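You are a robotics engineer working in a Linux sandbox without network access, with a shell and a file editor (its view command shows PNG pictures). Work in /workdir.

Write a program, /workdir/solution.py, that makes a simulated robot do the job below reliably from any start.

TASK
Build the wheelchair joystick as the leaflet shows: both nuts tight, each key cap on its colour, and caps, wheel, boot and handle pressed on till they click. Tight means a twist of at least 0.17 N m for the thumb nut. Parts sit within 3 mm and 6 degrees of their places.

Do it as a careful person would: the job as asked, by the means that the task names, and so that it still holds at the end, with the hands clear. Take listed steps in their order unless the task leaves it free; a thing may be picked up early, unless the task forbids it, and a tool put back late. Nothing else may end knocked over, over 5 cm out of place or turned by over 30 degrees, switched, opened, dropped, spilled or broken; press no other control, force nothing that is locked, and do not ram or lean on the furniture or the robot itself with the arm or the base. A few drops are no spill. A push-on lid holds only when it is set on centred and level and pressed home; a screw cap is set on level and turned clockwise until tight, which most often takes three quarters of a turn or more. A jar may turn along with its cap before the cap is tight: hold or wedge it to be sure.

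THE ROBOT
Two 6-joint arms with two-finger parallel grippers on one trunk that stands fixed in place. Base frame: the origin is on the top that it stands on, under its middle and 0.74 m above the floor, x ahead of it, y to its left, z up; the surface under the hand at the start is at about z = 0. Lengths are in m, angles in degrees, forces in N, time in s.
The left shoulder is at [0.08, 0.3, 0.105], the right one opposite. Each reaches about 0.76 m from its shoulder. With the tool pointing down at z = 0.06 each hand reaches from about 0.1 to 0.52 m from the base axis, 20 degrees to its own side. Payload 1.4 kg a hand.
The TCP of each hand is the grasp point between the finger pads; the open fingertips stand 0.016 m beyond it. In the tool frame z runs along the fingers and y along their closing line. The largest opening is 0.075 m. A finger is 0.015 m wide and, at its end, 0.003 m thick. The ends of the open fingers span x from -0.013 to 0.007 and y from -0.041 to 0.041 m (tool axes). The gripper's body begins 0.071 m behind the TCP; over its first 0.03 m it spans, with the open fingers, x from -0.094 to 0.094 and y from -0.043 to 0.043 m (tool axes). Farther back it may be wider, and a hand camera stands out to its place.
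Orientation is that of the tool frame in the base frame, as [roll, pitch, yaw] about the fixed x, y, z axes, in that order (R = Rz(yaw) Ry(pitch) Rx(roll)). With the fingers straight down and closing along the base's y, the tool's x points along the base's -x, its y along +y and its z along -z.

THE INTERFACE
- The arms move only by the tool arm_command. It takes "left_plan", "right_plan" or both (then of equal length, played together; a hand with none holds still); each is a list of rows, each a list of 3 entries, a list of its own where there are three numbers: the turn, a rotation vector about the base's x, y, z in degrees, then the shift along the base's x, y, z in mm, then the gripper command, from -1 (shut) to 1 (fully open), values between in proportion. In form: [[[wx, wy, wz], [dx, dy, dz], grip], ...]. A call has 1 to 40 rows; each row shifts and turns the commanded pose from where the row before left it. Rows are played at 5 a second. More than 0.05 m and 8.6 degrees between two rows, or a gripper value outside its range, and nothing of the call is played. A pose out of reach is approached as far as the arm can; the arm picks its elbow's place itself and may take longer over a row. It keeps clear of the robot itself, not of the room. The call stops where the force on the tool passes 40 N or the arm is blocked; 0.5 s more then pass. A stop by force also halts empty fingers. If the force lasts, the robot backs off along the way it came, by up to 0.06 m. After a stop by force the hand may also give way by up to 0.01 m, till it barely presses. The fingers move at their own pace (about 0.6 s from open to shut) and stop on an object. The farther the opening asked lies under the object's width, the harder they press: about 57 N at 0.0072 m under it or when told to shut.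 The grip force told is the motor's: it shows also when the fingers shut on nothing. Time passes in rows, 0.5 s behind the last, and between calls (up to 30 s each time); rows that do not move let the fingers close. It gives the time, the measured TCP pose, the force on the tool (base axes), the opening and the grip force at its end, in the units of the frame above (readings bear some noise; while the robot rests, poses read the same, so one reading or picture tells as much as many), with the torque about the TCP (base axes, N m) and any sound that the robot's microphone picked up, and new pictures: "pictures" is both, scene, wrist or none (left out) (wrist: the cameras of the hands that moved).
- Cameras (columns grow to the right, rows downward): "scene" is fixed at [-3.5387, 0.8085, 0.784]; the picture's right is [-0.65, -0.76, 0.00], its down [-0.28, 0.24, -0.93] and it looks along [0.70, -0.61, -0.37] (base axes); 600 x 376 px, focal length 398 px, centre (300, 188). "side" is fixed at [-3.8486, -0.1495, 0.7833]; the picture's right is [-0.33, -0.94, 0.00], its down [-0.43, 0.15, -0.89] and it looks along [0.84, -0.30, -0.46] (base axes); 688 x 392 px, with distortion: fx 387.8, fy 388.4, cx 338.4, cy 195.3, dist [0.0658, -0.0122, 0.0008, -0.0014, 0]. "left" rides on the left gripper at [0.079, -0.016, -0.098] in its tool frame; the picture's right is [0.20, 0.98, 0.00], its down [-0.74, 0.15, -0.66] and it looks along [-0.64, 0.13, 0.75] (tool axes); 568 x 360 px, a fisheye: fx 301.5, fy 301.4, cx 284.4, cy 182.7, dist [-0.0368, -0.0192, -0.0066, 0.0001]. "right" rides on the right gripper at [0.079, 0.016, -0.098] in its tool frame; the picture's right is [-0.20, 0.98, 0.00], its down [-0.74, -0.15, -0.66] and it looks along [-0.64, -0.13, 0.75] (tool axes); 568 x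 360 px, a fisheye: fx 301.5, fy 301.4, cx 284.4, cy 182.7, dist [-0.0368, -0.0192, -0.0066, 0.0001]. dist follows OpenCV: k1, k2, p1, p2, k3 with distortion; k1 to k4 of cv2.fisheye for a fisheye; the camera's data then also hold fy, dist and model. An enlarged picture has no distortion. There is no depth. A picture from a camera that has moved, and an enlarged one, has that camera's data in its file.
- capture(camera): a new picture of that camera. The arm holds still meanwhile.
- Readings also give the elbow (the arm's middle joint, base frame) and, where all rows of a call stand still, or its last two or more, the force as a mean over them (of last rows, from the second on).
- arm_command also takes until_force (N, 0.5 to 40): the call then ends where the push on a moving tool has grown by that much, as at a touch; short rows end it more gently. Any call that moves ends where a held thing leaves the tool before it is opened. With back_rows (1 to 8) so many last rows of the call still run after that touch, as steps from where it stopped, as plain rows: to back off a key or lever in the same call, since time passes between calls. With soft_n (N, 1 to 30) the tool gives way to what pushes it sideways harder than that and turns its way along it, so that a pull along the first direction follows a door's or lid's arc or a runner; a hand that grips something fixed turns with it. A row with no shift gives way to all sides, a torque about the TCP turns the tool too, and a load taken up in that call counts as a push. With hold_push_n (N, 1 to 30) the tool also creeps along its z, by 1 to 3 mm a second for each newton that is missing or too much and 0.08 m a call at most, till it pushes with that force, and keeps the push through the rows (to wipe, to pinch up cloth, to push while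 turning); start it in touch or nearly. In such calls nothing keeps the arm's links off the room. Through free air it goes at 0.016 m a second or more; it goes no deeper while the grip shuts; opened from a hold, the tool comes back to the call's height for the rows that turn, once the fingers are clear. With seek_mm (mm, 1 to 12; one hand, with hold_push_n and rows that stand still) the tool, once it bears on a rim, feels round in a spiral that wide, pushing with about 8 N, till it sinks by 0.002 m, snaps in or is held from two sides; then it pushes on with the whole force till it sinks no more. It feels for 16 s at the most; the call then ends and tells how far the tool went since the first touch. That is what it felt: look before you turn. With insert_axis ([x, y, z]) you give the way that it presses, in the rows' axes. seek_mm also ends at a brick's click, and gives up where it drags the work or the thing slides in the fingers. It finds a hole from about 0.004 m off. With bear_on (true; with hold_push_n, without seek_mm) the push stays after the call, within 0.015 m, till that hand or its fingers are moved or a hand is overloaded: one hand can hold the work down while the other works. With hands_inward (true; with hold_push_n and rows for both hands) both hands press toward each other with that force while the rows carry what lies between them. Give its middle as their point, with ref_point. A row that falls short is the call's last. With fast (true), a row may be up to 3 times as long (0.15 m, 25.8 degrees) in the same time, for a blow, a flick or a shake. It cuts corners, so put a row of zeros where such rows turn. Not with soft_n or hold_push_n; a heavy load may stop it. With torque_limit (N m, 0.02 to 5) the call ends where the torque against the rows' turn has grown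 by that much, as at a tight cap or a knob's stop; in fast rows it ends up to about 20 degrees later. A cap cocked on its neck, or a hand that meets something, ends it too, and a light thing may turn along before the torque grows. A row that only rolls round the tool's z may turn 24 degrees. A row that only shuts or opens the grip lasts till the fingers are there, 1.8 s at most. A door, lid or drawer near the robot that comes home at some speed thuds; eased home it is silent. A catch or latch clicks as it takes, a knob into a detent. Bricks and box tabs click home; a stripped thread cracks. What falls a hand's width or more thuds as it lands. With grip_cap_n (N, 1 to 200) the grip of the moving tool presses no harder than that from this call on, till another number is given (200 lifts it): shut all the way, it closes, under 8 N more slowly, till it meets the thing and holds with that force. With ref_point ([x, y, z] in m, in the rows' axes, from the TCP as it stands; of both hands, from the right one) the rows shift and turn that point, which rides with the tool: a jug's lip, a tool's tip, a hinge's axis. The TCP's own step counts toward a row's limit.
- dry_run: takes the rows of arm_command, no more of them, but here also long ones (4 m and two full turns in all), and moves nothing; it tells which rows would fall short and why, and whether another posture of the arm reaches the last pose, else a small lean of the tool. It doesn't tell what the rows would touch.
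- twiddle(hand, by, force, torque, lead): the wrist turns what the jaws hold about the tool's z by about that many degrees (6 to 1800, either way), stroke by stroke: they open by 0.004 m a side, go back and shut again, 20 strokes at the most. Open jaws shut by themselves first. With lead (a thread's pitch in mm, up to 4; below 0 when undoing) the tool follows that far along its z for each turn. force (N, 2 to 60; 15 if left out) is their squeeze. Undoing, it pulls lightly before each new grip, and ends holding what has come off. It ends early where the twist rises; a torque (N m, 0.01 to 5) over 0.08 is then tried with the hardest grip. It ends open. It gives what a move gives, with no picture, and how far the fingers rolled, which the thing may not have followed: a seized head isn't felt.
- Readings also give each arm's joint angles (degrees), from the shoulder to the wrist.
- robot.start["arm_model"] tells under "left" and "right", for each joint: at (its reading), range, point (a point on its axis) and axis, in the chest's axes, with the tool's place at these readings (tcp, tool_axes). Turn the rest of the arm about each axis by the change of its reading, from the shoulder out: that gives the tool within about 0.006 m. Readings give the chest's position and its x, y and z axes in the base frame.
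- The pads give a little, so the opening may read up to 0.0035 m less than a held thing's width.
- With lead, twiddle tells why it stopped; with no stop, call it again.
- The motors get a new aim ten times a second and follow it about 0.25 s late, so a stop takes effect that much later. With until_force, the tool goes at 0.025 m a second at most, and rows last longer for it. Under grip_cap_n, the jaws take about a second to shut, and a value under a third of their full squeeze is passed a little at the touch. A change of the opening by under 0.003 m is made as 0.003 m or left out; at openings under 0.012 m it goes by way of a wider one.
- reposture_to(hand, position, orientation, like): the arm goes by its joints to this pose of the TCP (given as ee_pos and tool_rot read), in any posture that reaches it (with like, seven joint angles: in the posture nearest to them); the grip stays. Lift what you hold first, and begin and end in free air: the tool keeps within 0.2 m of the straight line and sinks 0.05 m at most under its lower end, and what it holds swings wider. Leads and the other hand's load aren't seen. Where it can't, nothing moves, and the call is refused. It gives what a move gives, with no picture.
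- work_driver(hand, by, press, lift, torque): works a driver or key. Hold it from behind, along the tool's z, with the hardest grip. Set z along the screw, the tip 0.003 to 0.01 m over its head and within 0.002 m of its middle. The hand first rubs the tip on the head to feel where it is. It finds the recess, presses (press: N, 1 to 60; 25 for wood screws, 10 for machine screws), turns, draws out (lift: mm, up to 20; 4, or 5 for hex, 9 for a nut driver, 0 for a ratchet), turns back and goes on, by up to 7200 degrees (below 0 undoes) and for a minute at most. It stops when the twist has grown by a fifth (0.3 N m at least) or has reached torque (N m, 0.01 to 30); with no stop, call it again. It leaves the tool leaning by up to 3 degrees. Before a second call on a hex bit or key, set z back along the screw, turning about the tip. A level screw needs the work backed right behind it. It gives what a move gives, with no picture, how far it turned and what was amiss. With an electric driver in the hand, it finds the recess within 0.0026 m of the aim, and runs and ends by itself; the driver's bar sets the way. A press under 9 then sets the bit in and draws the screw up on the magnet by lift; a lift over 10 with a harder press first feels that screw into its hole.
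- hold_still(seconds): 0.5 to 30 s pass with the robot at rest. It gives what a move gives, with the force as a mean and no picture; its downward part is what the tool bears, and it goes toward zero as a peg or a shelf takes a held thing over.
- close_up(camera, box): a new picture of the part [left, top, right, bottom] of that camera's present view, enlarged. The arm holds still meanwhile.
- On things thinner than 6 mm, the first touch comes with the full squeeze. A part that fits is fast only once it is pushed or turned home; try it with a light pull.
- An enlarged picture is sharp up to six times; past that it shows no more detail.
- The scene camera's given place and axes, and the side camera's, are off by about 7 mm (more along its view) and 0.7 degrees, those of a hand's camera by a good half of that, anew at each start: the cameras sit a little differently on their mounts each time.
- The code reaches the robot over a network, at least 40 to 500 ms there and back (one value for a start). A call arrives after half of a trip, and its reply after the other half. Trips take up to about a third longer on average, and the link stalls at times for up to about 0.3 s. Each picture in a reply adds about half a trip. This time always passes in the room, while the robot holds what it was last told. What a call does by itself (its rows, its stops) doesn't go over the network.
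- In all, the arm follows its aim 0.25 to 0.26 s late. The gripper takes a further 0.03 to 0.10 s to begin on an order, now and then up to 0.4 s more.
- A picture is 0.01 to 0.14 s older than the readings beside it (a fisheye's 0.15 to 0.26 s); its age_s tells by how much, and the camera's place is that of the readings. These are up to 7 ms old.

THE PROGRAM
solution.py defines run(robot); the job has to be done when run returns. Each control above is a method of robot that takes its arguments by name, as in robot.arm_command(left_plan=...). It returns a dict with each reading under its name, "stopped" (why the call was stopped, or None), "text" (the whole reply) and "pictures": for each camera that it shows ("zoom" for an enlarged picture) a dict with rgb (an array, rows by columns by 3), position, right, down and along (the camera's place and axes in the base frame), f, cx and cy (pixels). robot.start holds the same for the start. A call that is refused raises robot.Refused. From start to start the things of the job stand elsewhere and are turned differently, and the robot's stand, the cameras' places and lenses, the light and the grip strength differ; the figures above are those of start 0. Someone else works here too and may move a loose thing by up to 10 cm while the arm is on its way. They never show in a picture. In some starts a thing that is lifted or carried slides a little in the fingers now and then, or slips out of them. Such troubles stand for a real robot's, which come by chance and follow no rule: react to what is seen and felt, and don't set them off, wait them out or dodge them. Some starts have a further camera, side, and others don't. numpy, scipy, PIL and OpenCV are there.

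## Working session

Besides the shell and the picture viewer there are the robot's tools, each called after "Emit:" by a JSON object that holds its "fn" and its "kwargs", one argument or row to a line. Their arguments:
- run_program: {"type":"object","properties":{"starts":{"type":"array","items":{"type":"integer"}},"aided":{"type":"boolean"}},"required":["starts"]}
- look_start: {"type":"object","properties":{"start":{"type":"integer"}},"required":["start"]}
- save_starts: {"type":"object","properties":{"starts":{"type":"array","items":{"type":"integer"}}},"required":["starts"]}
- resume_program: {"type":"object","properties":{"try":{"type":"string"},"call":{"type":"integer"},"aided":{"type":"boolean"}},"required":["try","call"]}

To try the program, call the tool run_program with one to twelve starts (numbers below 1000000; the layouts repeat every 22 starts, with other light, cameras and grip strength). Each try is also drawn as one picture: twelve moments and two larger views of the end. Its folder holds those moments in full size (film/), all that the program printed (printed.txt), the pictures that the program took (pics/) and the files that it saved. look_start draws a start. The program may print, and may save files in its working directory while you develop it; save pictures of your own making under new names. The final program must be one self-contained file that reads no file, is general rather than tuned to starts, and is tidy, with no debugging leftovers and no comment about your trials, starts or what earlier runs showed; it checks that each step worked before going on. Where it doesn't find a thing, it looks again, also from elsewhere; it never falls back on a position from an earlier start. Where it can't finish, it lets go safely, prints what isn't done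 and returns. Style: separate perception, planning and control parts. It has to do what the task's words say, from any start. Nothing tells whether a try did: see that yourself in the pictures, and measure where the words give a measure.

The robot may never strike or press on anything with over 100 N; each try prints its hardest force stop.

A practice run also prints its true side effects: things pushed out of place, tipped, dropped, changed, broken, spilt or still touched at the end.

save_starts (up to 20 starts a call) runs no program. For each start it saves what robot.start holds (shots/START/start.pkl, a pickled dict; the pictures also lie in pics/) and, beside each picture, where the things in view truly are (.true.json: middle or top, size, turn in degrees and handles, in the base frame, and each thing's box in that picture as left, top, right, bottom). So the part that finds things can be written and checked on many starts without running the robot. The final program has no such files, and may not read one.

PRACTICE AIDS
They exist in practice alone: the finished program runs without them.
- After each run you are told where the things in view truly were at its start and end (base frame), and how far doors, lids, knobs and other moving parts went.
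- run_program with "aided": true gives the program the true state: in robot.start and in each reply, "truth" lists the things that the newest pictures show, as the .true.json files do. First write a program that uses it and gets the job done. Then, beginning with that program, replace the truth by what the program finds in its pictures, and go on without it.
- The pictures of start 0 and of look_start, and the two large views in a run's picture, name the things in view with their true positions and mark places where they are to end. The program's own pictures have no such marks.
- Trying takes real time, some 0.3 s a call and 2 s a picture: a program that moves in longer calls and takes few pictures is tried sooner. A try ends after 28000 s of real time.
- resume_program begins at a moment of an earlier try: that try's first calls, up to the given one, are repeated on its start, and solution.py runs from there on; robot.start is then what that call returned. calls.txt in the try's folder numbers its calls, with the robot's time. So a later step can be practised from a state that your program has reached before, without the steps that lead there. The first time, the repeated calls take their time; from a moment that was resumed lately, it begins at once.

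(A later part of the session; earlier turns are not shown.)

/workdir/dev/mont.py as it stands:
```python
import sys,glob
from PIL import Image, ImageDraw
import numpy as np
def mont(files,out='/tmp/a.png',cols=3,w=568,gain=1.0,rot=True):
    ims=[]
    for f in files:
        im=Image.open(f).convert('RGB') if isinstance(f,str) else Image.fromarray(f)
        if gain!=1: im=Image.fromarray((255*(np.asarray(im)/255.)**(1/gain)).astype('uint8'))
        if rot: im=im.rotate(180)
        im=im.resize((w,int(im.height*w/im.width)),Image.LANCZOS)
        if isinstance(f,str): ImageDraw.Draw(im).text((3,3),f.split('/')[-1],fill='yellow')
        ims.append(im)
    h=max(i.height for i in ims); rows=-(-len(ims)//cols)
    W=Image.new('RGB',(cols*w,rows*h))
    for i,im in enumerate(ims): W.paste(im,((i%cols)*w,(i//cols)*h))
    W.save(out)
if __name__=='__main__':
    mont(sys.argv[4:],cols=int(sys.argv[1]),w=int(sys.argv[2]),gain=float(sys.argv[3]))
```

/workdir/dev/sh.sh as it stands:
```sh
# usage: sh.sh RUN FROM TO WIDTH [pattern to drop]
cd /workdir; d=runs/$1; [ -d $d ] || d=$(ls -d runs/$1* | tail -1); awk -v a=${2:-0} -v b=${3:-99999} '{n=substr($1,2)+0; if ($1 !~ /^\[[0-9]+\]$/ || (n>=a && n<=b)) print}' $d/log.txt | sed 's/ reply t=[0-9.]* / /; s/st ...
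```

```bash
cd /workdir && cat src/h_handling.py
```

```text
# ======================================================================================================================
# Control: looking round, taking things and setting them down
# ======================================================================================================================

VIEWS = [(0.29, 0.135, 8, 0, 80), (0.16, 0.22, 25, 15, 0), (0.17, 0.14, 5, 0, 35),
         (0.28, 0.135, 8, 0, -80), (0.16, 0.22, 25, -15, 0), (0.17, 0.14, 5, 0, -35)]
FAR_VIEWS = [(0.42, 0.115, 15, 0, 40), (0.37, 0.115, 0, 0, -80), (0.46, 0.12, 28, 0, 85), (0.42, 0.115, 15, 0, -95)]
FAR_BEARINGS = np.linspace(10, 80, 8)
INNER_BEARINGS = np.linspace(0, 100, 11)
OUTER_BEARINGS = {"right": np.linspace(-15, -90, 6), "left": (-15, -30, -45)}
MARGIN = 15 * MM


class Hands:
    """Both arms at work on the table."""

    def __init__(self, robot):
        self.right, self.left = self.arms = Arm(robot, "right"), Arm(robot, "left")
        self.world = World(self.arms)

    def travel(self, arm, goal, margin=MARGIN):
        path = next((path for path in routes(self.world, arm, goal, margin) if arm.can_follow(path)), None)
        if path is None:
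            raise Setback("there is no free way for the hand")
        if arm.follow(path, 0.6 if arm.held else 1.0):
            reached = np.abs(np.array(path) - arm.angles).max(1).argmin()
            arm.follow(path[reached::-1][:5], 0.5)
            raise Setback("the hand was stopped on its way")

    def free_stances(self, arm, stances, margin):
        for goal in stances:
            angles = reach(arm, goal)
            if angles is not None and clearance(self.world, arm, angles, arm.outline_points()) >= margin:
                yield goal

    def park(self, arm):
        if not arm.parked:
            stances = [stance(arm, bearing, 0.15, 0.16, 10) for bearing in (-25, -15, -5, 5, 15)]
            self.travel(arm, next(self.free_stances(arm, stances, MARGIN), stances[-1]))
            arm.parked = True

    def make_way_for(self, arm):
        self.park(self.left if arm is self.right else self.right)

    def look_round(self, arm, bearings, views=VIEWS, margin=MARGIN):
        """Pictures from many postures along a ring round the arm's base."""
        pictures = []
        for bearing, (radius, *rest) in zip(bearings, itertools.cycle(views)):
            stances = [stance(arm, bearing, radius - shorter, *rest) for shorter in (0, 0.04, 0.08, 0.14)]
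            for goal in itertools.islice(self.free_stances(arm, stances, margin), 1):
                with contextlib.suppress(Setback):
                    self.travel(arm, goal, margin)
                    pictures.append(arm.snap())
        return pictures

    def calibrate_arms(self):
        """Each arm looks over the middle first, and swings outward only as far as it has seen the table go."""
        world, pictures = self.world, []
        self.right.slide(stance(self.right, 0, 0.25, 0.14, 5), 0.6)
        for arm, margin in ((self.right, MARGIN), (self.left, 40 * MM)):
            escape = way_out(world, arm, margin)
            if escape:
                arm.follow(escape, 0.5)
            own = self.look_round(arm, INNER_BEARINGS, VIEWS, margin)
            learn_hand(arm.calibration, own)
            pictures += own
            world.leaflet = find_leaflet(calibrate(pictures))
            self.park(arm)
        world.learn_table(Chart(pictures, world.fixtures))
        for arm in self.arms:
            pictures += self.look_round(arm, OUTER_BEARINGS[arm.name])
            self.park(arm)
        return pictures

    def survey(self):
        """Calibrates both arms and finds the leaflet, the parts and the bare table."""
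        world, pictures = self.world, self.calibrate_arms()
        world.leaflet = find_leaflet(calibrate(pictures))
        missing = self.find_parts(PARTS, pictures)
        self.refine(pictures)
        for arm in self.arms:
            pictures += self.look_round(arm, FAR_BEARINGS, FAR_VIEWS)
            self.park(arm)
        self.refine(pictures)
        missing = self.find_parts(missing, pictures)
        world.learn_table(Chart(pictures, world.fixtures))
        world.things += [Thing(kind, shift(0.3), lost=True) for kind in missing]
        log("found", [(thing.kind.name, thing.pose[:3, 3] / MM, thing.lost) for thing in world.things])  # DEBUG

    def find_parts(self, kinds, pictures):
        """Notes the parts that the pictures show. Gives the kinds that they do not."""
        world, missing = self.world, []
        chart = Chart(pictures, world.fixtures)
        for kind in kinds:
            thing = find(chart, RESTING[kind], world.things)
            if thing:
                world.things.append(thing)
            else:
                missing.append(kind)
        return missing

    def refine(self, pictures):
        """Calibrates again with the parts as marks of known height, and fits the parts anew."""
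        world, before = self.world, [picture.camera for picture in pictures]
        world.leaflet = find_leaflet(calibrate(pictures, anchors_of(world.things, pictures)))
        for thing in world.things:
            for view in best_views(pictures, thing.pose, thing.kind, 1):
                thing.pose = view.camera @ inverse(before[pictures.index(view)]) @ thing.pose
            rest_on_table(thing, pictures, world.bodies(thing))

    def look_near(self, arm, frame):
        """Pictures of the table round a place."""
        self.make_way_for(arm)
        arm.opening = arm.opening if arm.held else OPEN
        bearing = np.clip(-np.sign(arm.linkage.base[1]) * polar(arm, frame)[0], -80, 85)
        return self.look_round(arm, bearing + np.array([20, 5, 10, -20, -5, -10]))

    def review(self, pictures):
        """Checks that the loose things in these pictures are still where they were."""
        for thing in self.world.loose:
            if len(best_views(pictures, thing.pose, thing.kind, 3)) == 3 and all(thing is not arm.held for arm in self.arms):
                fit = verify(pictures, thing.kind, thing.pose, self.world.bodies(thing))
                log("   review", thing.kind.name, step_between(thing.pose, fit.pose) / U, fit.support, fit.weakest)  # DEBUG
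                thing.lost = not fit.good(0.35) or distance(fit.pose, thing.pose) > 4 * MM

    def views_for(self, thing):
        """More and more pictures: first round where a thing was, then all over the table with both cameras."""
        yield []
        nearer = min(self.arms, key=lambda arm: polar(arm, thing.pose)[1] - (0.1 if arm is self.right else 0))
        yield self.look_near(nearer, thing.pose)
        for arm in self.arms:
            self.make_way_for(arm)
            yield self.look_round(arm, [*INNER_BEARINGS, *OUTER_BEARINGS[arm.name]])
            yield self.look_round(arm, FAR_BEARINGS, FAR_VIEWS)

    def search(self, thing, pictures):
        """Looks for a lost thing, beginning with the given pictures."""
        world, group = self.world, self.world.group(thing)
        kinds = [merged(group)] if len(group) > 1 else RESTING[thing.kind.upright]
        held = [arm.held for arm in self.arms]
        known = [other for other in world.built + world.loose if other not in group + held]
        for more in self.views_for(thing):
            pictures += more
            found = find(Chart(pictures, world.fixtures), kinds, known) if pictures else None
            if found:
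                rest_on_table(found, pictures, [other.body for other in known])
                world.move(thing, found.pose)
                thing.kind, thing.lost = thing.kind if thing.built else found.kind, False
                log("FOUND", thing.kind.name, thing.pose[:3, 3] / MM, yaw_of(thing.pose))  # DEBUG
                return
        raise Setback(f"the {thing.kind.upright.name} is nowhere to be seen")

    def measure(self, arm, thing, picture=None):
        """Where a thing stands by the hand's camera. If it is not there, it is lost, with all that is built on it."""
        picture = picture or arm.snap(apply(thing.pose, thing.kind.box))
        first, (shape, own) = self.world.group(thing)[0], self.world.sight(thing)
        fit = follow_up(picture, shape, shift(z=-first.pose[2, 3]) @ thing.pose, self.world.bodies(*own, arm.held))
        log("   look", thing.kind.name, step_between(thing.pose, fit.pose) / U, fit.support, fit.weakest, fit.length / MM, "z", fit.pose[2, 3] / MM); show(picture, shape.pieces, fit)  # DEBUG
        if not fit.good():
            first.lost = True
            raise Setback(f"the {thing.kind.name} is not where it was")
        return fit.pose

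    def look_at(self, arm, thing, picture=None):
        self.world.move(thing, self.measure(arm, thing, picture))

    def check_hold(self, arm, picture=None, lifted=True):
        """Measures how the held part sits in the fingers. Tells whether it could."""
        picture, shape = picture or arm.snap(apply(arm.load, arm.held.kind.box)), self.world.sight(arm.held)[0]
        fit = refit_in_hand(picture, shape, arm.hold, self.world.bodies(*self.world.group(arm.held)), lifted)
        if fit.good(0.35):
            arm.hold = fit.pose
            picture.load = shape.pieces, arm.hold
        return fit.good(0.35)

    def close_on(self, thing, grasp):
        """Brings the open fingers, which are close by, round a thing and shuts them."""
        arm, goal = grasp.arm, levelled(thing.pose) @ grasp.tool
        if arm.settle(goal, 1.0 * MM) > 3 * MM:
            self.world.failed_grasps.append((arm, goal, 2.0))
            raise Setback(f"something keeps the fingers from the {thing.kind.name}")
        arm.shut(grasp.grip.force)
        if not 0.55 * grasp.grip.width < arm.width < grasp.grip.width + 3 * MM:
            arm.open(grasp.opening)
            raise Setback(f"the fingers did not close on the {thing.kind.name}")
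        planned, found = inverse(grasp.tool), inverse(arm.tool) @ levelled(thing.pose)
        arm.held, arm.hold = thing, nudge(planned, step_between(planned, found) * (0, 1, 0, 1, 0, 1))

    def approach(self, thing, grasp):
        """Takes the open hand to just over a thing."""
        self.make_way_for(grasp.arm)
        grasp.arm.opening = grasp.opening
        self.travel(grasp.arm, above(levelled(thing.pose) @ grasp.tool, grasp.rise))

    def descend(self, thing, grasp):
        for rise in (grasp.rise - 8 * MM, 7 * MM):
            grasp.arm.guide(above(levelled(thing.pose) @ grasp.tool, rise))

    def take(self, thing, grasp):
        log("TAKE", thing.kind.name, thing.pose[:3, 3] / MM, grasp.arm.name, grasp.yaw, grasp.lean, grasp.opening / MM)  # DEBUG
        self.approach(thing, grasp)
        self.look_at(grasp.arm, thing)
        self.descend(thing, grasp)
        self.close_on(thing, grasp)
        self.check_hold(grasp.arm, lifted=False)
        grasp.arm.lift(28 * MM)

    def put(self, grasp, place):
        """Sets the held thing down on the table: level if the hand can make up for how it sits, else just gently."""
        arm, thing = grasp.arm, grasp.arm.held
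        log("PUT", thing.kind.name, place[:3, 3] / MM, yaw_of(place))  # DEBUG
        lowest = apply(place @ grasp.tool @ arm.hold, thing.kind.corners)[:, 2].min()
        self.travel(arm, shift(z=25 * MM - lowest) @ place @ grasp.tool)
        seen = self.check_hold(arm)
        goal = place @ inverse(arm.hold)
        if seen and list(self.free_stances(arm, [shift(z=3 * MM) @ goal], -2 * MM)):
            arm.settle(shift(z=4.5 * MM) @ goal, 3 * MM, 3 * MM)
        arm.lower()
        log("   down", arm.headroom / MM)  # DEBUG
        if seen and arm.headroom > 5 * MM:
            raise Setback(f"something lies under the {thing.kind.name}")
        self.world.move(thing, flat_pose(*arm.load[:2, 3], yaw_of(arm.load)))
        arm.open(grasp.opening)
        arm.lift(grasp.rise)
        self.look_at(arm, thing)

    def carry(self, thing, station):
        """Moves a thing to a station. Tells whether it could."""
        for grasp, setting, place in station.transfers(self.world, thing):
            if self.can_take(thing, grasp):
                self.take(thing, grasp)
                if station.kind is not thing.kind:
                    thing.kind, grasp.arm.hold = station.kind, grasp.arm.hold @ thing.kind.rest
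                self.put(setting, place)
                return True
        return False

    def can_take(self, thing, grasp):
        """Asks the robot whether a grasp keeps clear of the robot itself."""
        self.make_way_for(grasp.arm)
        tool, arm = levelled(thing.pose) @ grasp.tool, grasp.arm
        path = [reach(arm, goal, 0.0) for goal in (raised(arm, above(tool, grasp.rise)), above(tool, grasp.rise), tool)]
        arm.opening = grasp.opening
        if all(angles is not None for angles in path) and arm.can_follow(
                list(np.linspace(arm.aim_angles, path[0], 20)) + path):
            return True
        self.world.failed_grasps.append((arm, tool, np.inf))
        return False

    def advance(self, thing, ways):
        """Makes one move toward the right hand's being able to take a thing in one of these ways."""
        refused = None
        while refused != len(self.world.failed_grasps):
            refused = len(self.world.failed_grasps)
            moves = itertools.chain(((thing, station) for station in stations(self.world, thing, ways)),
                                    clearings(self.world, thing, ways))
            if any(self.carry(*move) for move in moves):
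                return
        raise Setback(f"the {thing.kind.upright.name} cannot be brought within reach")

    def set_aside(self, arm):
        """Puts down whatever the hand holds, at a free place close by."""
        thing = arm.held
        thing.pose = thing.pose if thing.built else levelled(arm.load)
        station = Station(thing.kind, spots(self.world, arm, thing, thing.kind))
        grasp = Grasp(arm, thing.kind, thing.kind.grips[0], 0, 0)
        for grasp.tool in (inverse(arm.hold), levelled(inverse(arm.hold) @ DOWN) @ DOWN):
            place = station.best_place(self.world, thing, grasp)[1]
            if place is not None:
                return self.put(grasp, place)
        raise Setback(f"there is no room for the {thing.kind.name}")

    def back_off(self):
        """Lifts the hands from where they were at work. A part that is in its seat stays there."""
        for arm in (arm for arm in self.arms if not arm.parked):
            if arm.opening == 0 and (not arm.held or arm.held.built and arm.held.kind is not CASE):
                arm.open(arm.width + 10 * MM)
            arm.lift(0.06)

    def recover(self, look):
        """Finds what is lost and puts down what is held; after a setback it first looks where it happened."""
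        pictures = []
        if look:
            self.back_off()
            arm = self.right if self.left.parked else self.left
            pictures = self.look_near(arm, arm.tool)
            self.review(pictures)
        for thing in (thing for thing in self.world.things if thing.lost):
            self.search(thing, pictures)
        for arm in (arm for arm in self.arms if arm.held):
            self.set_aside(arm)
```

```bash
cd /workdir && cat src/i_job.py; cat dev/x_full.py; cat dev/harness.py
```

```text
# ======================================================================================================================
# The job
# ======================================================================================================================

TRIES, MOVES = 10, 8
PROBES = 1.2 * MM * np.array([(0, 0), (0, 1), (0, -1), (1, 0), (-1, 0), (1, 1), (-1, 1), (-1, -1), (1, -1),
                              (0, -2), (0, 2), (2, 0), (-2, 0)])
PRESSES = (12, 20, 27, 33)
PITCH, SWING = 1 * MM, 100
RUNNING_PUSH, TIGHTENING_PUSH = 12, 17
SLANT = 0.15  # The push on a nut slants toward the middle of the case, which would tip under a push on its end.
SNUG_TWIST, LEAST_TWIST, FULL_TWIST = 0.15, 0.24, 0.30


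class Job(Hands):
    """The steps of the leaflet. The right hand does them; the left one brings what lies on its side."""

    def __init__(self, robot):
        super().__init__(robot)
        self.seated = {}
        self.done = []  # DEBUG

    def persist(self, step):
        for attempt in range(TRIES):
            try:
                self.recover(look=attempt > 0)
                self.place_case()
                self.do(step)
                return
            except Setback as setback:
                print(f"Setback with the {step.kind.name}: {setback}.")
                log("SETBACK", setback)  # DEBUG
        raise Setback(f"the {step.kind.name} could not be fitted")

    def place_case(self):
        """Sees to it that the case stands where the right arm can do every step."""
        case = self.world.part(CASE)
        for _ in range(MOVES):
            if is_bench(self.world, case.pose):
                return
            self.advance(case, seating_ways(CASE, 0))
        raise Setback("the case cannot be brought to a place to build at")

    def fetch(self, step):
        """Gets a step's part into the right hand, in a grasp with which it can be seated."""
        world, arm, kind, ways = self.world, self.right, step.kind, seating_ways(step.kind, step.yaw)
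        for _ in range(MOVES):
            things = [thing for thing in world.loose if thing.kind.upright is kind]
            direct = [(cost, grasp, thing) for thing in things if thing.kind is kind
                      for cost, grasp in grasps_for(world, thing, [arm], ways)[:4] if not grasp.grip.astride]
            for _, grasp, thing in sorted(direct, key=lambda entry: entry[0]):
                if self.can_take(thing, grasp):
                    self.take(thing, grasp)
                    arm.hold = aligned(arm.hold, step)
                    return thing
            self.advance(min(things, key=lambda thing: polar(arm, thing.pose)[1]), ways)
        raise Setback(f"the {kind.name} cannot be brought within reach")

    def do(self, step):
        log("STEP", step.kind.name)  # DEBUG
        arm, thing = self.right, self.seated.get(step)
        if thing is None or not thing.built:
            if step.kind.long:
                self.sight_host(step)
            thing = self.seated[step] = self.fetch(step)
            self.seat(step)
        else:
            self.return_to_seat(step)
        if step.fastening and not thing.fast:
            (self.screw if step.fastening == "screw" else self.press)(step)
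            thing.fast = True
        if arm.held:
            arm.open(max(arm.width, step.kind.grips[0].width) + 10 * MM)
            arm.lift(step.kind.high[2] - step.kind.grips[0].tips[2] + 14 * MM)
        self.confirm(step)

    def come_beside(self, step, hold):
        """Takes the hand over a seat, and so far to one side that a held part does not hide it."""
        seat = levelled(self.world.part(step.host).pose @ step.seat)
        goals = [seat @ shift(0, side * step.aside, step.clear + 6 * MM) @ inverse(hold) for side in (-1, 1)]
        self.travel(self.right, next(self.free_stances(self.right, goals, MARGIN), goals[1]))

    def sight_host(self, step):
        """Measures the host before a part is fetched that hides it. The hand comes the same way, for its backlash."""
        arm, host, tool = self.right, self.world.part(step.host), step.kind.grips[0].tool(step.yaw)
        self.make_way_for(arm)
        arm.opening = OPEN
        self.come_beside(step, inverse(tool) @ shift(z=-8 * MM))
        arm.slide(levelled(host.pose @ step.seat) @ shift(z=step.clear + 14 * MM) @ tool)
        self.look_at(arm, host, arm.snap())

    def seat(self, step):
        """Lines the held part up with its seat by sight, and lowers it there."""
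        world, arm, host = self.world, self.right, self.world.part(step.host)
        seat = step.seat

        def over(height, x=0.0, y=0.0):
            return levelled(host.pose @ seat) @ shift(x, y, height) @ inverse(arm.hold)

        self.come_beside(step, arm.hold)
        self.check_hold(arm)
        if tilt_of(inverse(arm.hold) @ DOWN) > 12:
            raise Setback(f"the {step.kind.name} has turned in the fingers")
        seen = self.measure(arm, host, arm.snap())
        if not step.kind.long or distance(seen, host.pose) > 3 * MM or abs(yaw_of(inverse(seen) @ host.pose)) > 1:
            world.move(host, seen)
        if step.spigot:
            owner, pieces = step.spigot
            seat = inverse(host.pose) @ find_spigot(arm.snap(apply(host.pose @ seat, pieces[0].points)), pieces,
                                                    host.pose @ seat, world.bodies(world.part(owner), arm.held))
        arm.settle(over(step.clear + 5 * MM), 1.5 * MM, 2.5 * MM)
        arm.settle(over(step.mouth + 4 * MM), 1.0 * MM, 2 * MM)
        picture = arm.snap()
        self.check_hold(arm, picture)
        if not step.kind.long:
            self.look_at(arm, host, picture)
        arm.sounds = ""
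        for probe in PROBES @ about("z", step.yaw)[:2, :2].T:
            arm.settle(over(step.mouth + 3 * MM, *probe), 0.45 * MM, 2 * MM)
            if self.sink(step, (host.pose @ seat)[2, 3]):
                arm.held.pose, arm.held.built = levelled(host.pose @ seat) @ shift(z=step.rest), True
                return
            arm.slide(shift(z=over(step.mouth + 4 * MM)[2, 3] - arm.aimed[2, 3]) @ arm.aimed)
        arm.slide(shift(z=step.clear - step.mouth + 3 * MM) @ arm.aimed)
        raise Setback(f"the {step.kind.name} does not go into its seat")

    def sink(self, step, level):
        """Lowers the held part by stages. Where it sticks it is pushed lightly, and more firmly once it has entered.

        Tells whether it got to where it rests.
        """
        arm, home = self.right, level + step.rest + min((step.mouth - step.rest) / 2, 4 * MM)
        stages = np.linspace(step.mouth + 3 * MM, step.rest - 0.5 * MM, 2 + int((step.mouth - step.rest) / (7 * MM)))
        for height in level + stages[1:]:
            arm.slide(shift(z=height - arm.load[2, 3]) @ arm.aimed, 0.15)
            log("   sunk to", (arm.load[2, 3] - level) / MM, "of", (height - level) / MM)  # DEBUG
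            posture = arm.aim_angles
            for force in (4, 9):
                entered = arm.load[2, 3] < level + step.mouth - 3 * MM
                if (arm.load[2, 3] > height + 1.5 * MM and (entered or force == 4)
                        or force == 4 and height == level + stages[-1]):
                    arm.push(posture, force)
                    arm.push(posture, 0)
                    log("   felt", force, (arm.load[2, 3] - level) / MM)  # DEBUG
            if arm.load[2, 3] > max(height + 2.4 * MM, home) and "snap" not in arm.sounds:
                return False
        return True

    def look_at_seated(self, step, spread):
        """Measures the host and the part in its seat. Tells how far the part is from where it belongs."""
        arm, host, thing = self.right, self.world.part(step.host), self.seated[step]
        picture = arm.snap()
        if not thing.kind.long:
            self.look_at(arm, host, picture)
        fit = refit(picture, thing.kind, thing.pose, self.world.bodies(thing), spread)
        log("   seated", thing.kind.name, step_between(host.pose @ step.seat, fit.pose) / U, fit.support, fit.weakest); show(picture, thing.kind.pieces, fit)  # DEBUG
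        if not fit.good(0.4):
            if not thing.fast:
                thing.lose(thing.pose)
            raise Setback(f"the {thing.kind.name} is not in its seat")
        return fit.pose

    def seat_grasp(self, step, yaw):
        grip = copy.copy(step.kind.grips[0])
        grip.force = FULL_GRIP
        return Grasp(self.right, step.kind, grip, yaw, 0, 11 * MM)

    def return_to_seat(self, step):
        """Goes back to a part that is in its seat, and grips it anew if it is not yet fast."""
        thing, grasp = self.seated[step], self.seat_grasp(step, step.yaw)
        self.approach(thing, grasp)
        if step.fastening and not thing.fast:
            thing.pose = self.look_at_seated(step, (0.2, 0.2, 0.01, 1, 1, 1))
            self.descend(thing, grasp)
            self.close_on(thing, grasp)

    def press(self, step):
        """Pushes the held part down, harder by stages, till it has clicked."""
        arm = self.right
        arm.shut()
        posture = arm.angles
        for force in PRESSES:
            if arm.push(posture, force) or "snap" in arm.sounds:
                break
        arm.push(posture, 0)
        if "snap" not in arm.sounds:
            raise Setback(f"the {step.kind.name} did not click")

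    def screw(self, step):
        """Runs the held nut down stroke by stroke till it is snug, then tightens it."""
        arm, nut, snug = self.right, self.seated[step], False
        slant = SLANT * unit((self.world.part(CASE).pose - nut.pose)[:3, 3] * (1, 1, 0))
        for _ in range(30):
            if snug and self.tighten(slant):
                return
            snug = not snug and self.stroke(step, slant)
            arm.open(self.seat_grasp(step, 0).opening)
            arm.follow(turning(arm, arm.aimed, nut.pose[:3, 3], self.hand_yaw(nut) - (30 if snug else SWING)))
            nut.pose = levelled(self.look_at_seated(step, (0.2, 0.2, 0.01, 1.5, 1.5, 0.1)))
            self.close_on(nut, self.seat_grasp(step, self.hand_yaw(nut) - 3))
        raise Setback("the nut does not get tight")

    def hand_yaw(self, thing):
        return yaw_of(inverse(thing.pose) @ self.right.tool @ DOWN)

    def stroke(self, step, slant):
        """Turns the nut as far as the wrist goes, pressing down to keep the case still. Tells whether it got snug."""
        arm, nut = self.right, self.seated[step]
        start = self.hand_yaw(nut)
        path = turning(arm, arm.tool, arm.load[:3, 3], start + SWING, PITCH * (start + SWING) / 360)
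        arm.push(path[0], RUNNING_PUSH, 1, slant)
        snug = arm.twist(path[1:], SNUG_TWIST)
        arm.ease(path)
        height = nut.pose[2, 3] - (self.world.part(step.host).pose @ step.seat)[2, 3]
        nut.pose = shift(z=-min(PITCH * (start - self.hand_yaw(nut)) / 360, height)) @ nut.pose
        log("   stroke", start, self.hand_yaw(nut), "height", height / MM, snug)  # DEBUG
        return bool(snug)

    def tighten(self, slant):
        """Turns the nut by small steps under a firm push while reading the twist. Tells whether it got tight."""
        arm, twists = self.right, [0.0, 0.0]
        path = turning(arm, arm.tool, arm.load[:3, 3], 50, step=4)
        for angles in path:
            stopped = arm.push(angles, TIGHTENING_PUSH, 3, slant)
            twists.append(float(arm.read("wrist_torque")[2]))
            if stopped or twists[-1] >= FULL_TWIST or LEAST_TWIST <= twists[-1] < twists[-3] + 0.015:
                break
        arm.ease(path)
        log("   twists", np.array(twists[2:]))  # DEBUG
        return min(twists[-2:]) >= LEAST_TWIST or twists[-1] >= FULL_TWIST

    def confirm(self, step):
        """Checks in a picture that the part sits in its place."""
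        host, thing = self.world.part(step.host), self.seated[step]
        thing.pose = host.pose @ step.seat @ pose(rotation=(inverse(host.pose) @ thing.pose)[:3, :3])
        found = self.look_at_seated(step, (0.5, 0.5, 2, 2, 2, 0.3 if step.fastening else 1.5))
        if np.linalg.norm(found[:3, 3] - thing.pose[:3, 3]) > 2.8 * MM:
            raise Setback(f"the {thing.kind.name} is not quite home")

    def leave(self):
        """Puts down anything that is still held and takes both hands clear."""
        for thing in self.world.things:
            thing.lost = False
        for action in (self.back_off, functools.partial(self.recover, look=False)):
            with contextlib.suppress(Setback):
                action()
        for arm in self.arms:
            with contextlib.suppress(Setback):
                if arm.held:
                    arm.lower()
                    arm.open(OPEN)
                    arm.lift(0.06)
                self.park(arm)


def run(robot):
    job, left = Job(robot), list(STEPS)
    try:
        job.survey()
        while left:
            job.persist(left[0])
            left.pop(0)
    except (Setback, robot.Refused) as trouble:
        print(f"Stopped: {trouble}. Not done: {', '.join(step.kind.name for step in left)}.")
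    job.leave()
    if not left:
        print("The joystick is built.")
def rel(job):
    """true poses of the parts in the true case frame"""
    T = job.right.robot.truth
    if not T.get('joystick case'): return
    c, yaw, tilt = T['joystick case'][0]
    log('   REL', [(n, apply(inverse(flat_pose(c[0], c[1], yaw)), e[0]).round(1).tolist(), round(wrap(e[1] - yaw), 1), e[2]) for n, l in T.items() for e in l if np.linalg.norm(e[0][:2] - c[:2]) < 95 and n != 'joystick case'])
def run(robot):
    if RESUME:
        job = resume(robot, RESUME)
    else:
        job = Job(Recorder(robot))
    left = STEPS[len(job.done):][:COUNT]
    try:
        if not RESUME:
            job.survey(); dump_state(job)
        while left:
            job.persist(left[0]); job.done.append(left.pop(0).kind.name); rel(job)
            seated, job.seated = job.seated, {}
            job.seated_list = [seated.get(step) for step in STEPS]; dump_state(job); job.seated = seated
    except (Setback, robot.Refused) as trouble:
        print(f"Stopped: {trouble}. Not done: {', '.join(step.kind.name for step in left)}.")
        log(traceback.format_exc())
    except Exception:
        print(traceback.format_exc()[-600:]); log(traceback.format_exc()); return
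    job.leave()
    print('calls', _LOG['n'], 'clock', job.right.reply['clock'], 'cpu', round(time.process_time()))
# ---- development harness (not in the final file)
import os, pickle, time, traceback, glob, json
cv2.setNumThreads(1)
np.set_printoptions(precision=2, suppress=True, linewidth=250)
U = np.repeat([DEG, MM], 3)
_LOG = {'f': None, 'n': 0}
def log(*a):
    s = ' '.join(f'{x:.3f}' if isinstance(x, (float, np.floating)) else str(x) for x in a)
    if _LOG['f']: _LOG['f'].write(f"[{_LOG['n']}] {s}\n"); _LOG['f'].flush()
    elif not _LOG.get('quiet'): print(s)
def note(arm):
    r = arm.reply
    extra = {k: v for k, v in r.items() if not k.startswith(('left_', 'right_', 'chest', 'left j', 'right j')) and k not in ('head pan, tilt', 'text', 'pictures', 'truth', 'clock', 'stopped', 'arm_model')}
    return f"t={r['clock']} z={arm.tool[2,3]/MM:.1f} lag={step_between(arm.aim, arm.told)/U} F={arm.read('force')} Tz={arm.read('wrist_torque')} w={arm.width/MM:.0f} gf={arm.read('grasp_force')} stop={r['stopped']} {extra or ''}"
class Recorder:
    def __init__(s, robot, first=0):
        s.robot, s.start, s.Refused = robot, robot.start, robot.Refused
        s.f = open('calls.pkl', 'wb'); _LOG['f'] = open('log.txt', 'w'); _LOG['n'] = first; s.truth = {}
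        pickle.dump(('start', {}, robot.start), s.f); s.last = robot.start
    def watch(s, r):
        used = set()
        gap = lambda t: min([np.linalg.norm(e[0] - np.array(t['centre']) / MM) for e in s.truth.get(t['name'], [])], default=0)
        for t in sorted(r.get('truth', []), key=gap) if isinstance(r, dict) else []:
            if 'ball' in t['name']: continue
            c = np.array(t['centre']) / MM; same = s.truth.setdefault(t['name'], [])
            many = 3 if 'cap' in t['name'] else 2 if 'nut' in t['name'] else 1
            near = min((e for e in same if id(e) not in used), key=lambda e: np.linalg.norm(e[0] - c), default=None)
            if near is None or (len(same) < many and np.linalg.norm(near[0] - c) > 10): same.append([c, t['yaw'], t['tilt']]); used.add(id(same[-1])); continue
            used.add(id(near))
            if np.linalg.norm(near[0] - c) > 0.7 or abs(near[2] - t['tilt']) > 1.5 or abs(wrap(near[1] - t['yaw'])) > 1.5:
                log('      TRUTH', t['name'], c, 'yaw', t['yaw'], 'tilt', t['tilt'], 'moved', c - near[0]); near[:] = c, t['yaw'], t['tilt']
    def __getattr__(s, name):
        def call(**k):
            _LOG['n'] += 1
            r = getattr(s.robot, name)(**k); s.last = r
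            pickle.dump((name, k, r), s.f); s.f.flush()
            s.watch(r)
            return r
        return call
class Replay:
    class Refused(Exception): pass
    def __init__(s, folder):
        s.f = open(folder + '/calls.pkl', 'rb'); s.start = pickle.load(s.f)[2]
    def __getattr__(s, name):
        def call(**k):
            n, _, r = pickle.load(s.f); _LOG['n'] += 1; s.last = r
            if n != name: raise EOFError(f'replay diverged at {_LOG["n"]}: {n} vs {name}')
            return r
        return call
def calls(folder):
    f = open(folder + '/calls.pkl', 'rb')
    while True:
        try: yield pickle.load(f)
        except EOFError: return
ALLKINDS = lambda: {v.name: v for v in list(globals().values()) + list(CAPS.values()) + [k for v in globals().values() if isinstance(v, dict) for l in v.values() if isinstance(l, (list, tuple)) for k in l] if isinstance(v, Kind)}
class _P(pickle.Pickler):
    def persistent_id(s, o):
        if isinstance(o, Kind): return ('kind', o.name)
        if isinstance(o, (Recorder, Replay)): return ('robot', 0)
        if isinstance(o, type) and globals().get(o.__name__) is o: return ('class', o.__name__)
        if isinstance(o, dict) and 'pictures' in o and o['pictures']: return ('reply', {k: v for k, v in o.items() if k != 'pictures'})
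def dump_state(job, name=None):
    name = name or f"state_{_LOG['n']}.pkl"
    with open(name, 'wb') as f: _P(f).dump(job)
    log('STATE', name)
def load_state(path, robot):
    class L(pickle.Unpickler):
        def persistent_load(s, i): return {'kind': lambda: ALLKINDS()[i[1]], 'robot': lambda: robot, 'class': lambda: globals()[i[1]], 'reply': lambda: i[1]}[i[0]]()
    job = L(open(path, 'rb')).load(); job.world.__dict__.setdefault('failed_grasps', [])
    return job
def resume(robot, path):
    job = load_state('/workdir/runs/' + path, Recorder(robot, int(path.split('_')[-1][:-4])))
    for a in job.arms: a.pushed = np.zeros(3)
    for t in job.world.things: t.__dict__.setdefault('fast', False)
    return job
def truth(job, *names):
    r = job.right.robot.last
    return [(t['name'], t['centre'], t['yaw'], t['tilt'], t['foot_top_z']) for t in r.get('truth', []) if not names or any(n in t['name'] for n in names)]
def overlay(pic,scene,gain=1.6,up=1,all_=False):
    im=(255*(pic.rgb/255.)**(1/gain)).astype('uint8'); im=cv2.resize(im,None,fx=up,fy=up,interpolation=cv2.INTER_CUBIC)
    for k,(pieces,fr) in enumerate(scene):
        if all_:
            for pc in pieces:
                a,b=pc.outline(apply(inverse(fr),pic.camera[:3,3]))
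                for p,q in zip(a,b):
                    uv=(pic.pixels(apply(fr,np.linspace(p,q,6)))+.5)*up-.5; cv2.polylines(im,[np.int32(np.clip(uv,-3e3,3e3)*16)],False,(255,0,255),1,cv2.LINE_AA,4)
        else:
            P=visible_outline(pic,pieces,fr,scene[:k]+scene[k+1:])[0]
            if len(P):
                for u in (pic.pixels(P)+.5)*up-.5: cv2.circle(im,tuple(np.int32(u*16)),12,[(255,0,255),(0,255,255),(255,255,0),(0,255,0)][k%4],-1,cv2.LINE_AA,4)
    return im

def show(pic,pieces,fit):
    if _LOG['f']:
        _LOG['k']=_LOG.get('k',0)+1
        cv2.imwrite(f"ov_{_LOG['n']}_{_LOG['k']}.jpg",overlay(pic,[(pieces,fit.pose)]+[r for r in pic.riders if r[0] is not pieces])[...,::-1])
```

```bash
cd /workdir && ls runs | tail -14; cat dev/env.py | head -60; sh dev/sh.sh 035_start17 335 366 230 "candidate|dry"
```

```text
034_start8
034_start9
035_start13
035_start15
035_start16
035_start17
035_start19
035_start2
035_start3
035_start31
035_start4
035_start6
035_start7
035_start8
import os
os.environ['OMP_NUM_THREADS']=os.environ['OPENBLAS_NUM_THREADS']='1'
import glob,pickle,sys,time,json
for _f in sorted(glob.glob('/workdir/src/*.py')): exec(compile(open(_f).read(),_f,'exec'))
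exec(open('/workdir/dev/harness.py').read())
exec(open('/workdir/dev/mont.py').read().split('if __name__')[0]); exec(open('/workdir/dev/plot.py').read())
np.set_printoptions(precision=2,suppress=True,linewidth=200)
def toolpose(r,h): return pose(r[h+'_ee_pos'],Rotation.from_euler('xyz',r[h+'_tool_rot'],degrees=True).as_matrix())
def rectify(pic,frame,xr,yr,ppm=6,grid=10,gain=1.8):
    xs=np.arange(xr[0],xr[1],1/ppm); ys=np.arange(yr[1],yr[0],-1/ppm); X,Y=np.meshgrid(xs,ys)
    uv=pic.pixels(apply(frame,np.c_[X.ravel(),Y.ravel(),0*X.ravel()]*MM)).reshape(*X.shape,2).astype('float32')
    im=cv2.remap(pic.rgb,uv,None,cv2.INTER_CUBIC); im=(255*(im/255.)**(1/gain)).astype('uint8'); o=im.copy()
    for x in np.arange(np.ceil(xr[0]/grid)*grid,xr[1],grid):
        u=int(round((x-xr[0])*ppm)); cv2.line(o,(u,0),(u,9999),(0,255,255),1); cv2.putText(im,f'{x:.0f}',(u+1,10),0,0.33,(255,255,0))
    for y in np.arange(np.ceil(yr[0]/grid)*grid,yr[1],grid):
        u=int(round((yr[1]-y)*ppm)); cv2.line(o,(0,u),(9999,u),(0,255,255),1); cv2.putText(im,f'{y:.0f}',(0,u-1),0,0.33,(255,255,0))
    return cv2.addWeighted(im,0.75,o,0.25,0)
def states(folder): return sorted(glob.glob(folder+'/state_*.pkl'),key=lambda p:int(p.split('_')[-1][:-4]))
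def state_before(folder,n): return load_state([p for p in states(folder) if int(p.split('_')[-1][:-4])<=n][-1],None)
def pics_at(folder,ns,job=None):
    """pictures of the given calls, placed with the run's calibration"""
    out={}; first=int(open(folder+'/log.txt').readline().split(']')[0][1:]); first=0 if first<5 else first
    for n,(name,k,r) in enumerate(calls(folder),first):
        if n in ns:
            job=job or state_before(folder,max(ns)); arm=getattr(job,k['camera']); p=Picture(list(r['pictures'].values())[0])
            arm.reply=dict(last); arm.reply.update(r)
            p.calibration,p.opening,p.told_tool=arm.calibration,arm.width,arm.told; arm.calibration.place(p); weigh_light(p); p.truth=r.get('truth'); out[n]=p
        if name in('arm_command','start'): last={a:b for a,b in r.items() if a!='pictures'}
        if n>=max(ns): break
    return out
def looks(folder,pattern):
    import re
    return [int(m[1]) for l in open(folder+'/log.txt') for m in [re.match(r'\[(\d+)\]\s+'+pattern,l)] if m]

def survey_pics(folder):
    f=states(folder)[0]; job=load_state(f,None); n=int(f.split('_')[-1][:-4])
    ns=[i for i,(name,k,r) in zip(range(n+1),calls(folder)) if name=='capture']
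    return job,list(pics_at(folder,ns,job).values())
SURVEYS={int(d.split('start')[1]):d for d in sorted(glob.glob('/workdir/runs/03[02]_*'))}
def survey_state(s):
    job=load_state(states(SURVEYS[s])[0],None); w=job.world
    if s==17: c=w.part(CASE); c.pose=c.pose@about('z',180)
    for t in w.things:
        if t.lost and s==5: t.pose=shift(*(w.part(BOOT).pose[:3,3]+turn((0,0,-1.09*DEG))@np.array([0.244-0.267,-0.339+0.396,0]))); t.lost=False
    return job
def draw_world(w,px=380,title=''):
    im=np.full((int(0.82*px),int(1.5*px),3),90,'uint8')
    P=lambda p:np.int32(np.c_[(0.65-np.atleast_2d(p)[:,1])*px,(0.76-np.atleast_2d(p)[:,0])*px])
    q=P(w.places[w.bare]); q=q[(q[:,0]>=0)&(q[:,0]<im.shape[1])&(q[:,1]>=0)&(q[:,1]<im.shape[0])]; im[q[:,1],q[:,0]]=235
    for pcs,f in w.fixtures:
        for pc in pcs: cv2.polylines(im,[cv2.convexHull(P(apply(f,pc.points)))],True,(255,0,255))
    for a in w.arms:
        for r in (0.165,0.43): cv2.circle(im,tuple(P(a.linkage.base)[0]),int(r*px),(170,170,255))
    for t in w.things:
        for pc in t.kind.pieces: cv2.fillConvexPoly(im,cv2.convexHull(P(apply(t.pose,pc.points))),tuple(float(v) for v in np.clip(pc.colour*170,0,255)))
    cv2.putText(im,title,(3,18),0,0.7,(255,0,0),2)
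    return im
def sheet(ims,cols=3,out='/tmp/a.png'):
    ims=ims+[ims[0]*0]*(-len(ims)%cols)
    cv2.imwrite(out,np.vstack([np.hstack(ims[i:i+cols]) for i in range(0,len(ims),cols)])[...,::-1])
[335] right z=63.9 lag=[-0.1 -0.22 0.32 -1.58 -1.06 -7.9 ] F=[-1. -0.5 -0.6] Tz=[0.02 -0.03 0.02] w=32 gf=0.1 
[335] miss [3.12 -0.04 2.3 ] 3.123
[336] right z=66.9 lag=[-0.12 -0.42 0.1 -1.68 -1.88 -7.16] F=[-1.6 -0.2 -1. ] Tz=[0.01 -0.01 0.02] w=32 gf=0.0 
[336] miss [0.09 0.76 -0.68] 0.768
[337] TRUTH stick unit [375. -440. 47.] yaw -33.000 tilt 0 moved [-1. 0. 0.]
[337] right z=67.0 lag=[-0.12 -0.42 0.1 -1.28 -1.58 -7.06] F=[-1.1 -0.8 0.1] Tz=[-0.02 0.01 0. ] w=21 gf=53.8 
[338] right z=65.2 lag=[-3.2 -1.25 -0.23 -1. -9.1 16.65] F=[0.8 0. 19.2] Tz=[0.22 0.47 -0.03] w=21 gf=53.7 
[339] TRUTH thumb nut [286. -381. 53.] yaw 90.000 tilt 0 moved [0. 0. 0.]
[339] TRUTH joystick case [351. -423. 27.] yaw -33.000 tilt 0 moved [0. 0. -1.]
[339] TRUTH joystick cover [350. -423. 43.] yaw -32.000 tilt 0 moved [0. 0. -1.]
[339] right z=64.1 lag=[1.3 -4.32 0.74 11.29 3.74 16.24] F=[-1.7 -0.6 18.7] Tz=[0.08 0.34 0.01] w=21 gf=54.1 
[340] TRUTH joystick case [351. -423. 28.] yaw -33.000 tilt 0 moved [0. 0. 1.]
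[340] TRUTH stick unit [376. -440. 47.] yaw -33.000 tilt 0 moved [1. 0. 0.]
[340] TRUTH joystick cover [350. -423. 44.] yaw -32.000 tilt 0 moved [0. 0. 1.]
[340] right z=65.6 lag=[-0.03 -0.44 0.28 0.38 -0.74 -0.76] F=[0. -0.3 5.7] Tz=[0. 0.2 0. ] w=21 gf=54.4 
[340] stroke 95.958 -99.731 height 2.446 None
[341] right z=60.2 lag=[0.39 0.25 -0.04 -2.82 0.36 -6.26] F=[-1.2 1. 2.3] Tz=[-0.01 0.02 0. ] w=33 gf=0.2 
[342] TRUTH joystick cover [351. -423. 44.] yaw -33.000 tilt 0 moved [1. 0. 0.]
[342] right z=60.5 lag=[-0.99 -0.59 -0.56 -0.24 -4.63 -5.67] F=[1.2 -0.4 1.5] Tz=[-0.02 -0.01 -0.04] w=33 gf=0.2 
[343] look cover [0.18 0.03 -0.46 1.25 1.02 -0.01] 0.993 0.990 539.065 z 33.775
[343] seated thumb nut [-0.2 -0.07 0. -0.43 -0.29 1.89] 0.906 0.814
[344] right z=63.6 lag=[-0.28 -0.27 0.07 -1.04 -2.33 -7.97] F=[-0.8 0.1 -0.2] Tz=[-0.01 -0.02 0.01] w=33 gf=0.0 
[344] miss [0.89 -2.51 2.18] 2.660
[345] right z=66.0 lag=[-0.32 -0.37 0.28 -0.57 -0.92 -7.74] F=[1. -0.8 0.1] Tz=[0.01 0.03 0.02] w=33 gf=0.1 
[345] miss [-0.42 -1.33 -0.2 ] 1.391
[346] right z=65.8 lag=[-0.4 -0.34 0.19 -0.69 -1.23 -7.73] F=[1. 0.3 0.3] Tz=[-0.01 0.01 0.01] w=33 gf=0.1 
[346] miss [0.17 0.31 0.01] 0.354
[347] TRUTH joystick case [350. -423. 28.] yaw -33.000 tilt 0 moved [-1. 0. 0.]
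[347] TRUTH stick unit [375. -440. 47.] yaw -33.000 tilt 0 moved [-1. 0. 0.]
[347] right z=66.0 lag=[-0.22 -0.42 0.09 -0.49 -1.73 -7.53] F=[-0.8 0.8 0.1] Tz=[-0.16 -0.1 -0.04] w=20 gf=54.2 
[348] TRUTH joystick case [350. -423. 27.] yaw -33.000 tilt 0 moved [0. 0. -1.]
[348] TRUTH joystick cover [351. -423. 43.] yaw -33.000 tilt 0 moved [0. 0. -1.]
[348] right z=64.2 lag=[-3.05 -1.46 -0.24 0.49 -7.62 16.39] F=[0.8 1. 18.9] Tz=[0.18 0.33 0.01] w=20 gf=53.8 
[349] TRUTH thumb nut [286. -381. 52.] yaw -109.000 tilt 0 moved [0. 0. -1.]
[349] right z=62.8 lag=[0.97 -3.75 0.62 9.54 1.11 15.69] F=[-2.8 0. 17.6] Tz=[0.02 0.18 0.09] w=20 gf=54.0 
[350] TRUTH joystick cover [351. -423. 44.] yaw -33.000 tilt 0 moved [0. 0. 1.]
[350] TRUTH joystick case [351. -423. 28.] yaw -33.000 tilt 0 moved [1. 0. 1.]
[350] right z=64.5 lag=[-0.21 -0.28 -0.22 -1.19 -2.65 -0.85] F=[2.1 -2.5 8.5] Tz=[0.25 0.46 0.02] w=20 gf=53.7 
[350] stroke 96.784 -100.220 height 1.891 None
[351] right z=60.1 lag=[-0.09 0.02 -0.23 -0.89 -2.25 -5.35] F=[0.3 -0.7 4.3] Tz=[-0.06 -0.01 0.01] w=32 gf=0.1 
[352] TRUTH thumb nut [286. -381. 52.] yaw -107.000 tilt 0 moved [0. 0. 0.]
[352] TRUTH joystick cover [352. -423. 44.] yaw -33.000 tilt 0 moved [1. 0. 0.]
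[352] right z=60.4 lag=[-1.88 1.14 -1.05 -7.15 -7.22 -4.93] F=[-0.1 -1.2 2.6] Tz=[-0.08 0.06 -0.03] w=32 gf=0.0 
[353] look cover [0.08 0.05 -0. 1.26 0.52 0.02] 0.996 0.989 490.705 z 33.798
[353] seated thumb nut [-0.28 -0.11 0. -1.01 -0.03 1.33] 0.903 0.818
[354] right z=60.9 lag=[-0.27 0.42 0.2 -3.94 -2.12 -9.4 ] F=[0.2 -0.3 0.7] Tz=[-0.04 0.05 0.03] w=32 gf=0.1 
[354] miss [-3.41 -5.41 4.41] 6.395
[355] right z=64.3 lag=[-0.07 0.01 0.01 -0.64 -0.65 -10.43] F=[0.3 0.4 -0.2] Tz=[-0.03 -0.01 0. ] w=32 gf=0.0 
[355] miss [-3.36 -1.41 1.08] 3.642
[356] right z=65.5 lag=[-0.13 -0.21 -0.3 0.98 -1.21 -10.23] F=[0.7 0.3 0.9] Tz=[-0.01 0.01 -0.03] w=32 gf=0.1 
[356] miss [-1.62 0.57 -0.15] 1.720
[357] right z=65.8 lag=[-0.12 -0.23 -0.1 1.35 -0.98 -9.78] F=[1.2 0.2 0.1] Tz=[-0.01 0.02 0. ] w=32 gf=0.0 
[357] miss [-0.31 -0.22 -0.43] 0.382
[358] TRUTH stick unit [375. -439. 47.] yaw -33.000 tilt 0 moved [0. 1. 0.]
[358] right z=65.8 lag=[-0.2 -0.41 -0.1 1.65 -1.18 -9.68] F=[1.9 -0.6 0.8] Tz=[0.05 0.18 -0.07] w=20 gf=53.8 
[359] TRUTH joystick case [351. -423. 27.] yaw -33.000 tilt 0 moved [0. 0. -1.]
[359] TRUTH joystick cover [351. -423. 43.] yaw -33.000 tilt 0 moved [-1. 0. -1.]
[359] right z=63.5 lag=[-2.99 -2. -0.14 2.09 -8.16 15.86] F=[-0.8 0.8 19.6] Tz=[0.2 0.46 0. ] w=20 gf=54.0 
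[360] TRUTH thumb nut [286. -381. 52.] yaw 59.000 tilt 0 moved [0. 0. 0.]
[360] TRUTH stick unit [375. -440. 47.] yaw -33.000 tilt 0 moved [0. -1. 0.]
[360] TRUTH joystick cover [352. -423. 43.] yaw -33.000 tilt 0 moved [1. 0. 0.]
[360] right z=62.7 lag=[0.62 -3.15 1.17 7.08 2.26 15.18] F=[-3.4 0.2 19.9] Tz=[-0.04 0.03 0.03] w=20 gf=54.3 
[361] TRUTH joystick case [351. -423. 28.] yaw -33.000 tilt 0 moved [0. 0. 1.]
[361] TRUTH joystick cover [352. -423. 44.] yaw -33.000 tilt 0 moved [0. 0. 1.]
[361] right z=63.9 lag=[-0.6 -0.05 0.42 -1.59 -2.26 -1.26] F=[-0.5 -1.7 8.8] Tz=[-0.09 0.03 0.05] w=20 gf=53.9 
[361] stroke 96.471 -99.582 height 1.327 None
[362] right z=60.4 lag=[-0.47 0.1 0.11 -2.89 -1.26 -4.86] F=[-1.9 0.9 4.7] Tz=[-0.07 -0.03 0.02] w=32 gf=0.0 
[363] TRUTH joystick case [349. -421. 28.] yaw -30.000 tilt 0 moved [-2. 2. 0.]
[363] TRUTH circuit board [322. -406. 18.] yaw -30.000 tilt 0 moved [-3. 0. 0.]
[363] TRUTH stick unit [374. -437. 47.] yaw -31.000 tilt 0 moved [-1. 3. 0.]
[363] TRUTH thumb nut [282. -383. 52.] yaw 55.000 tilt 0 moved [-4. -2. 0.]
[363] TRUTH joystick cover [348. -420. 44.] yaw -30.000 tilt 0 moved [-4. 3. 0.]
[363] right z=62.6 lag=[0.92 -5.6 0.5 20.75 3.23 -1.71] F=[3.3 0.7 3.8] Tz=[0.05 0.03 -0.05] w=32 gf=0.1 
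[364] look cover [-0.25 0.45 2.41 -7.37 -0.42 -0.39] 0.958 0.913 551.210 z 33.409
[364] seated thumb nut [-0.01 -0.56 0. 0.4 -0.76 0.79] 0.967 0.925
[364] SETBACK the hand does not follow its aim
[365] TRUTH stick unit [372. -437. 47.] yaw -29.000 tilt 0 moved [-2. 0. 0.]
[365] TRUTH circuit board [319. -408. 18.] yaw -28.000 tilt 0 moved [-3. -2. 0.]
[365] TRUTH joystick case [346. -423. 28.] yaw -28.000 tilt 0 moved [-3. -2. 0.]
[365] TRUTH joystick cover [345. -422. 44.] yaw -28.000 tilt 0 moved [-3. -2. 0.]
[365] TRUTH thumb nut [278. -386. 52.] yaw 74.000 tilt 0 moved [-4. -3. 0.]
[365] right z=113.5 lag=[0.3 -0.19 -0.02 -1.43 0.96 -11.7 ] F=[-0.5 0.7 -1.3] Tz=[0.04 -0.03 -0.01] w=32 gf=0.0 
```

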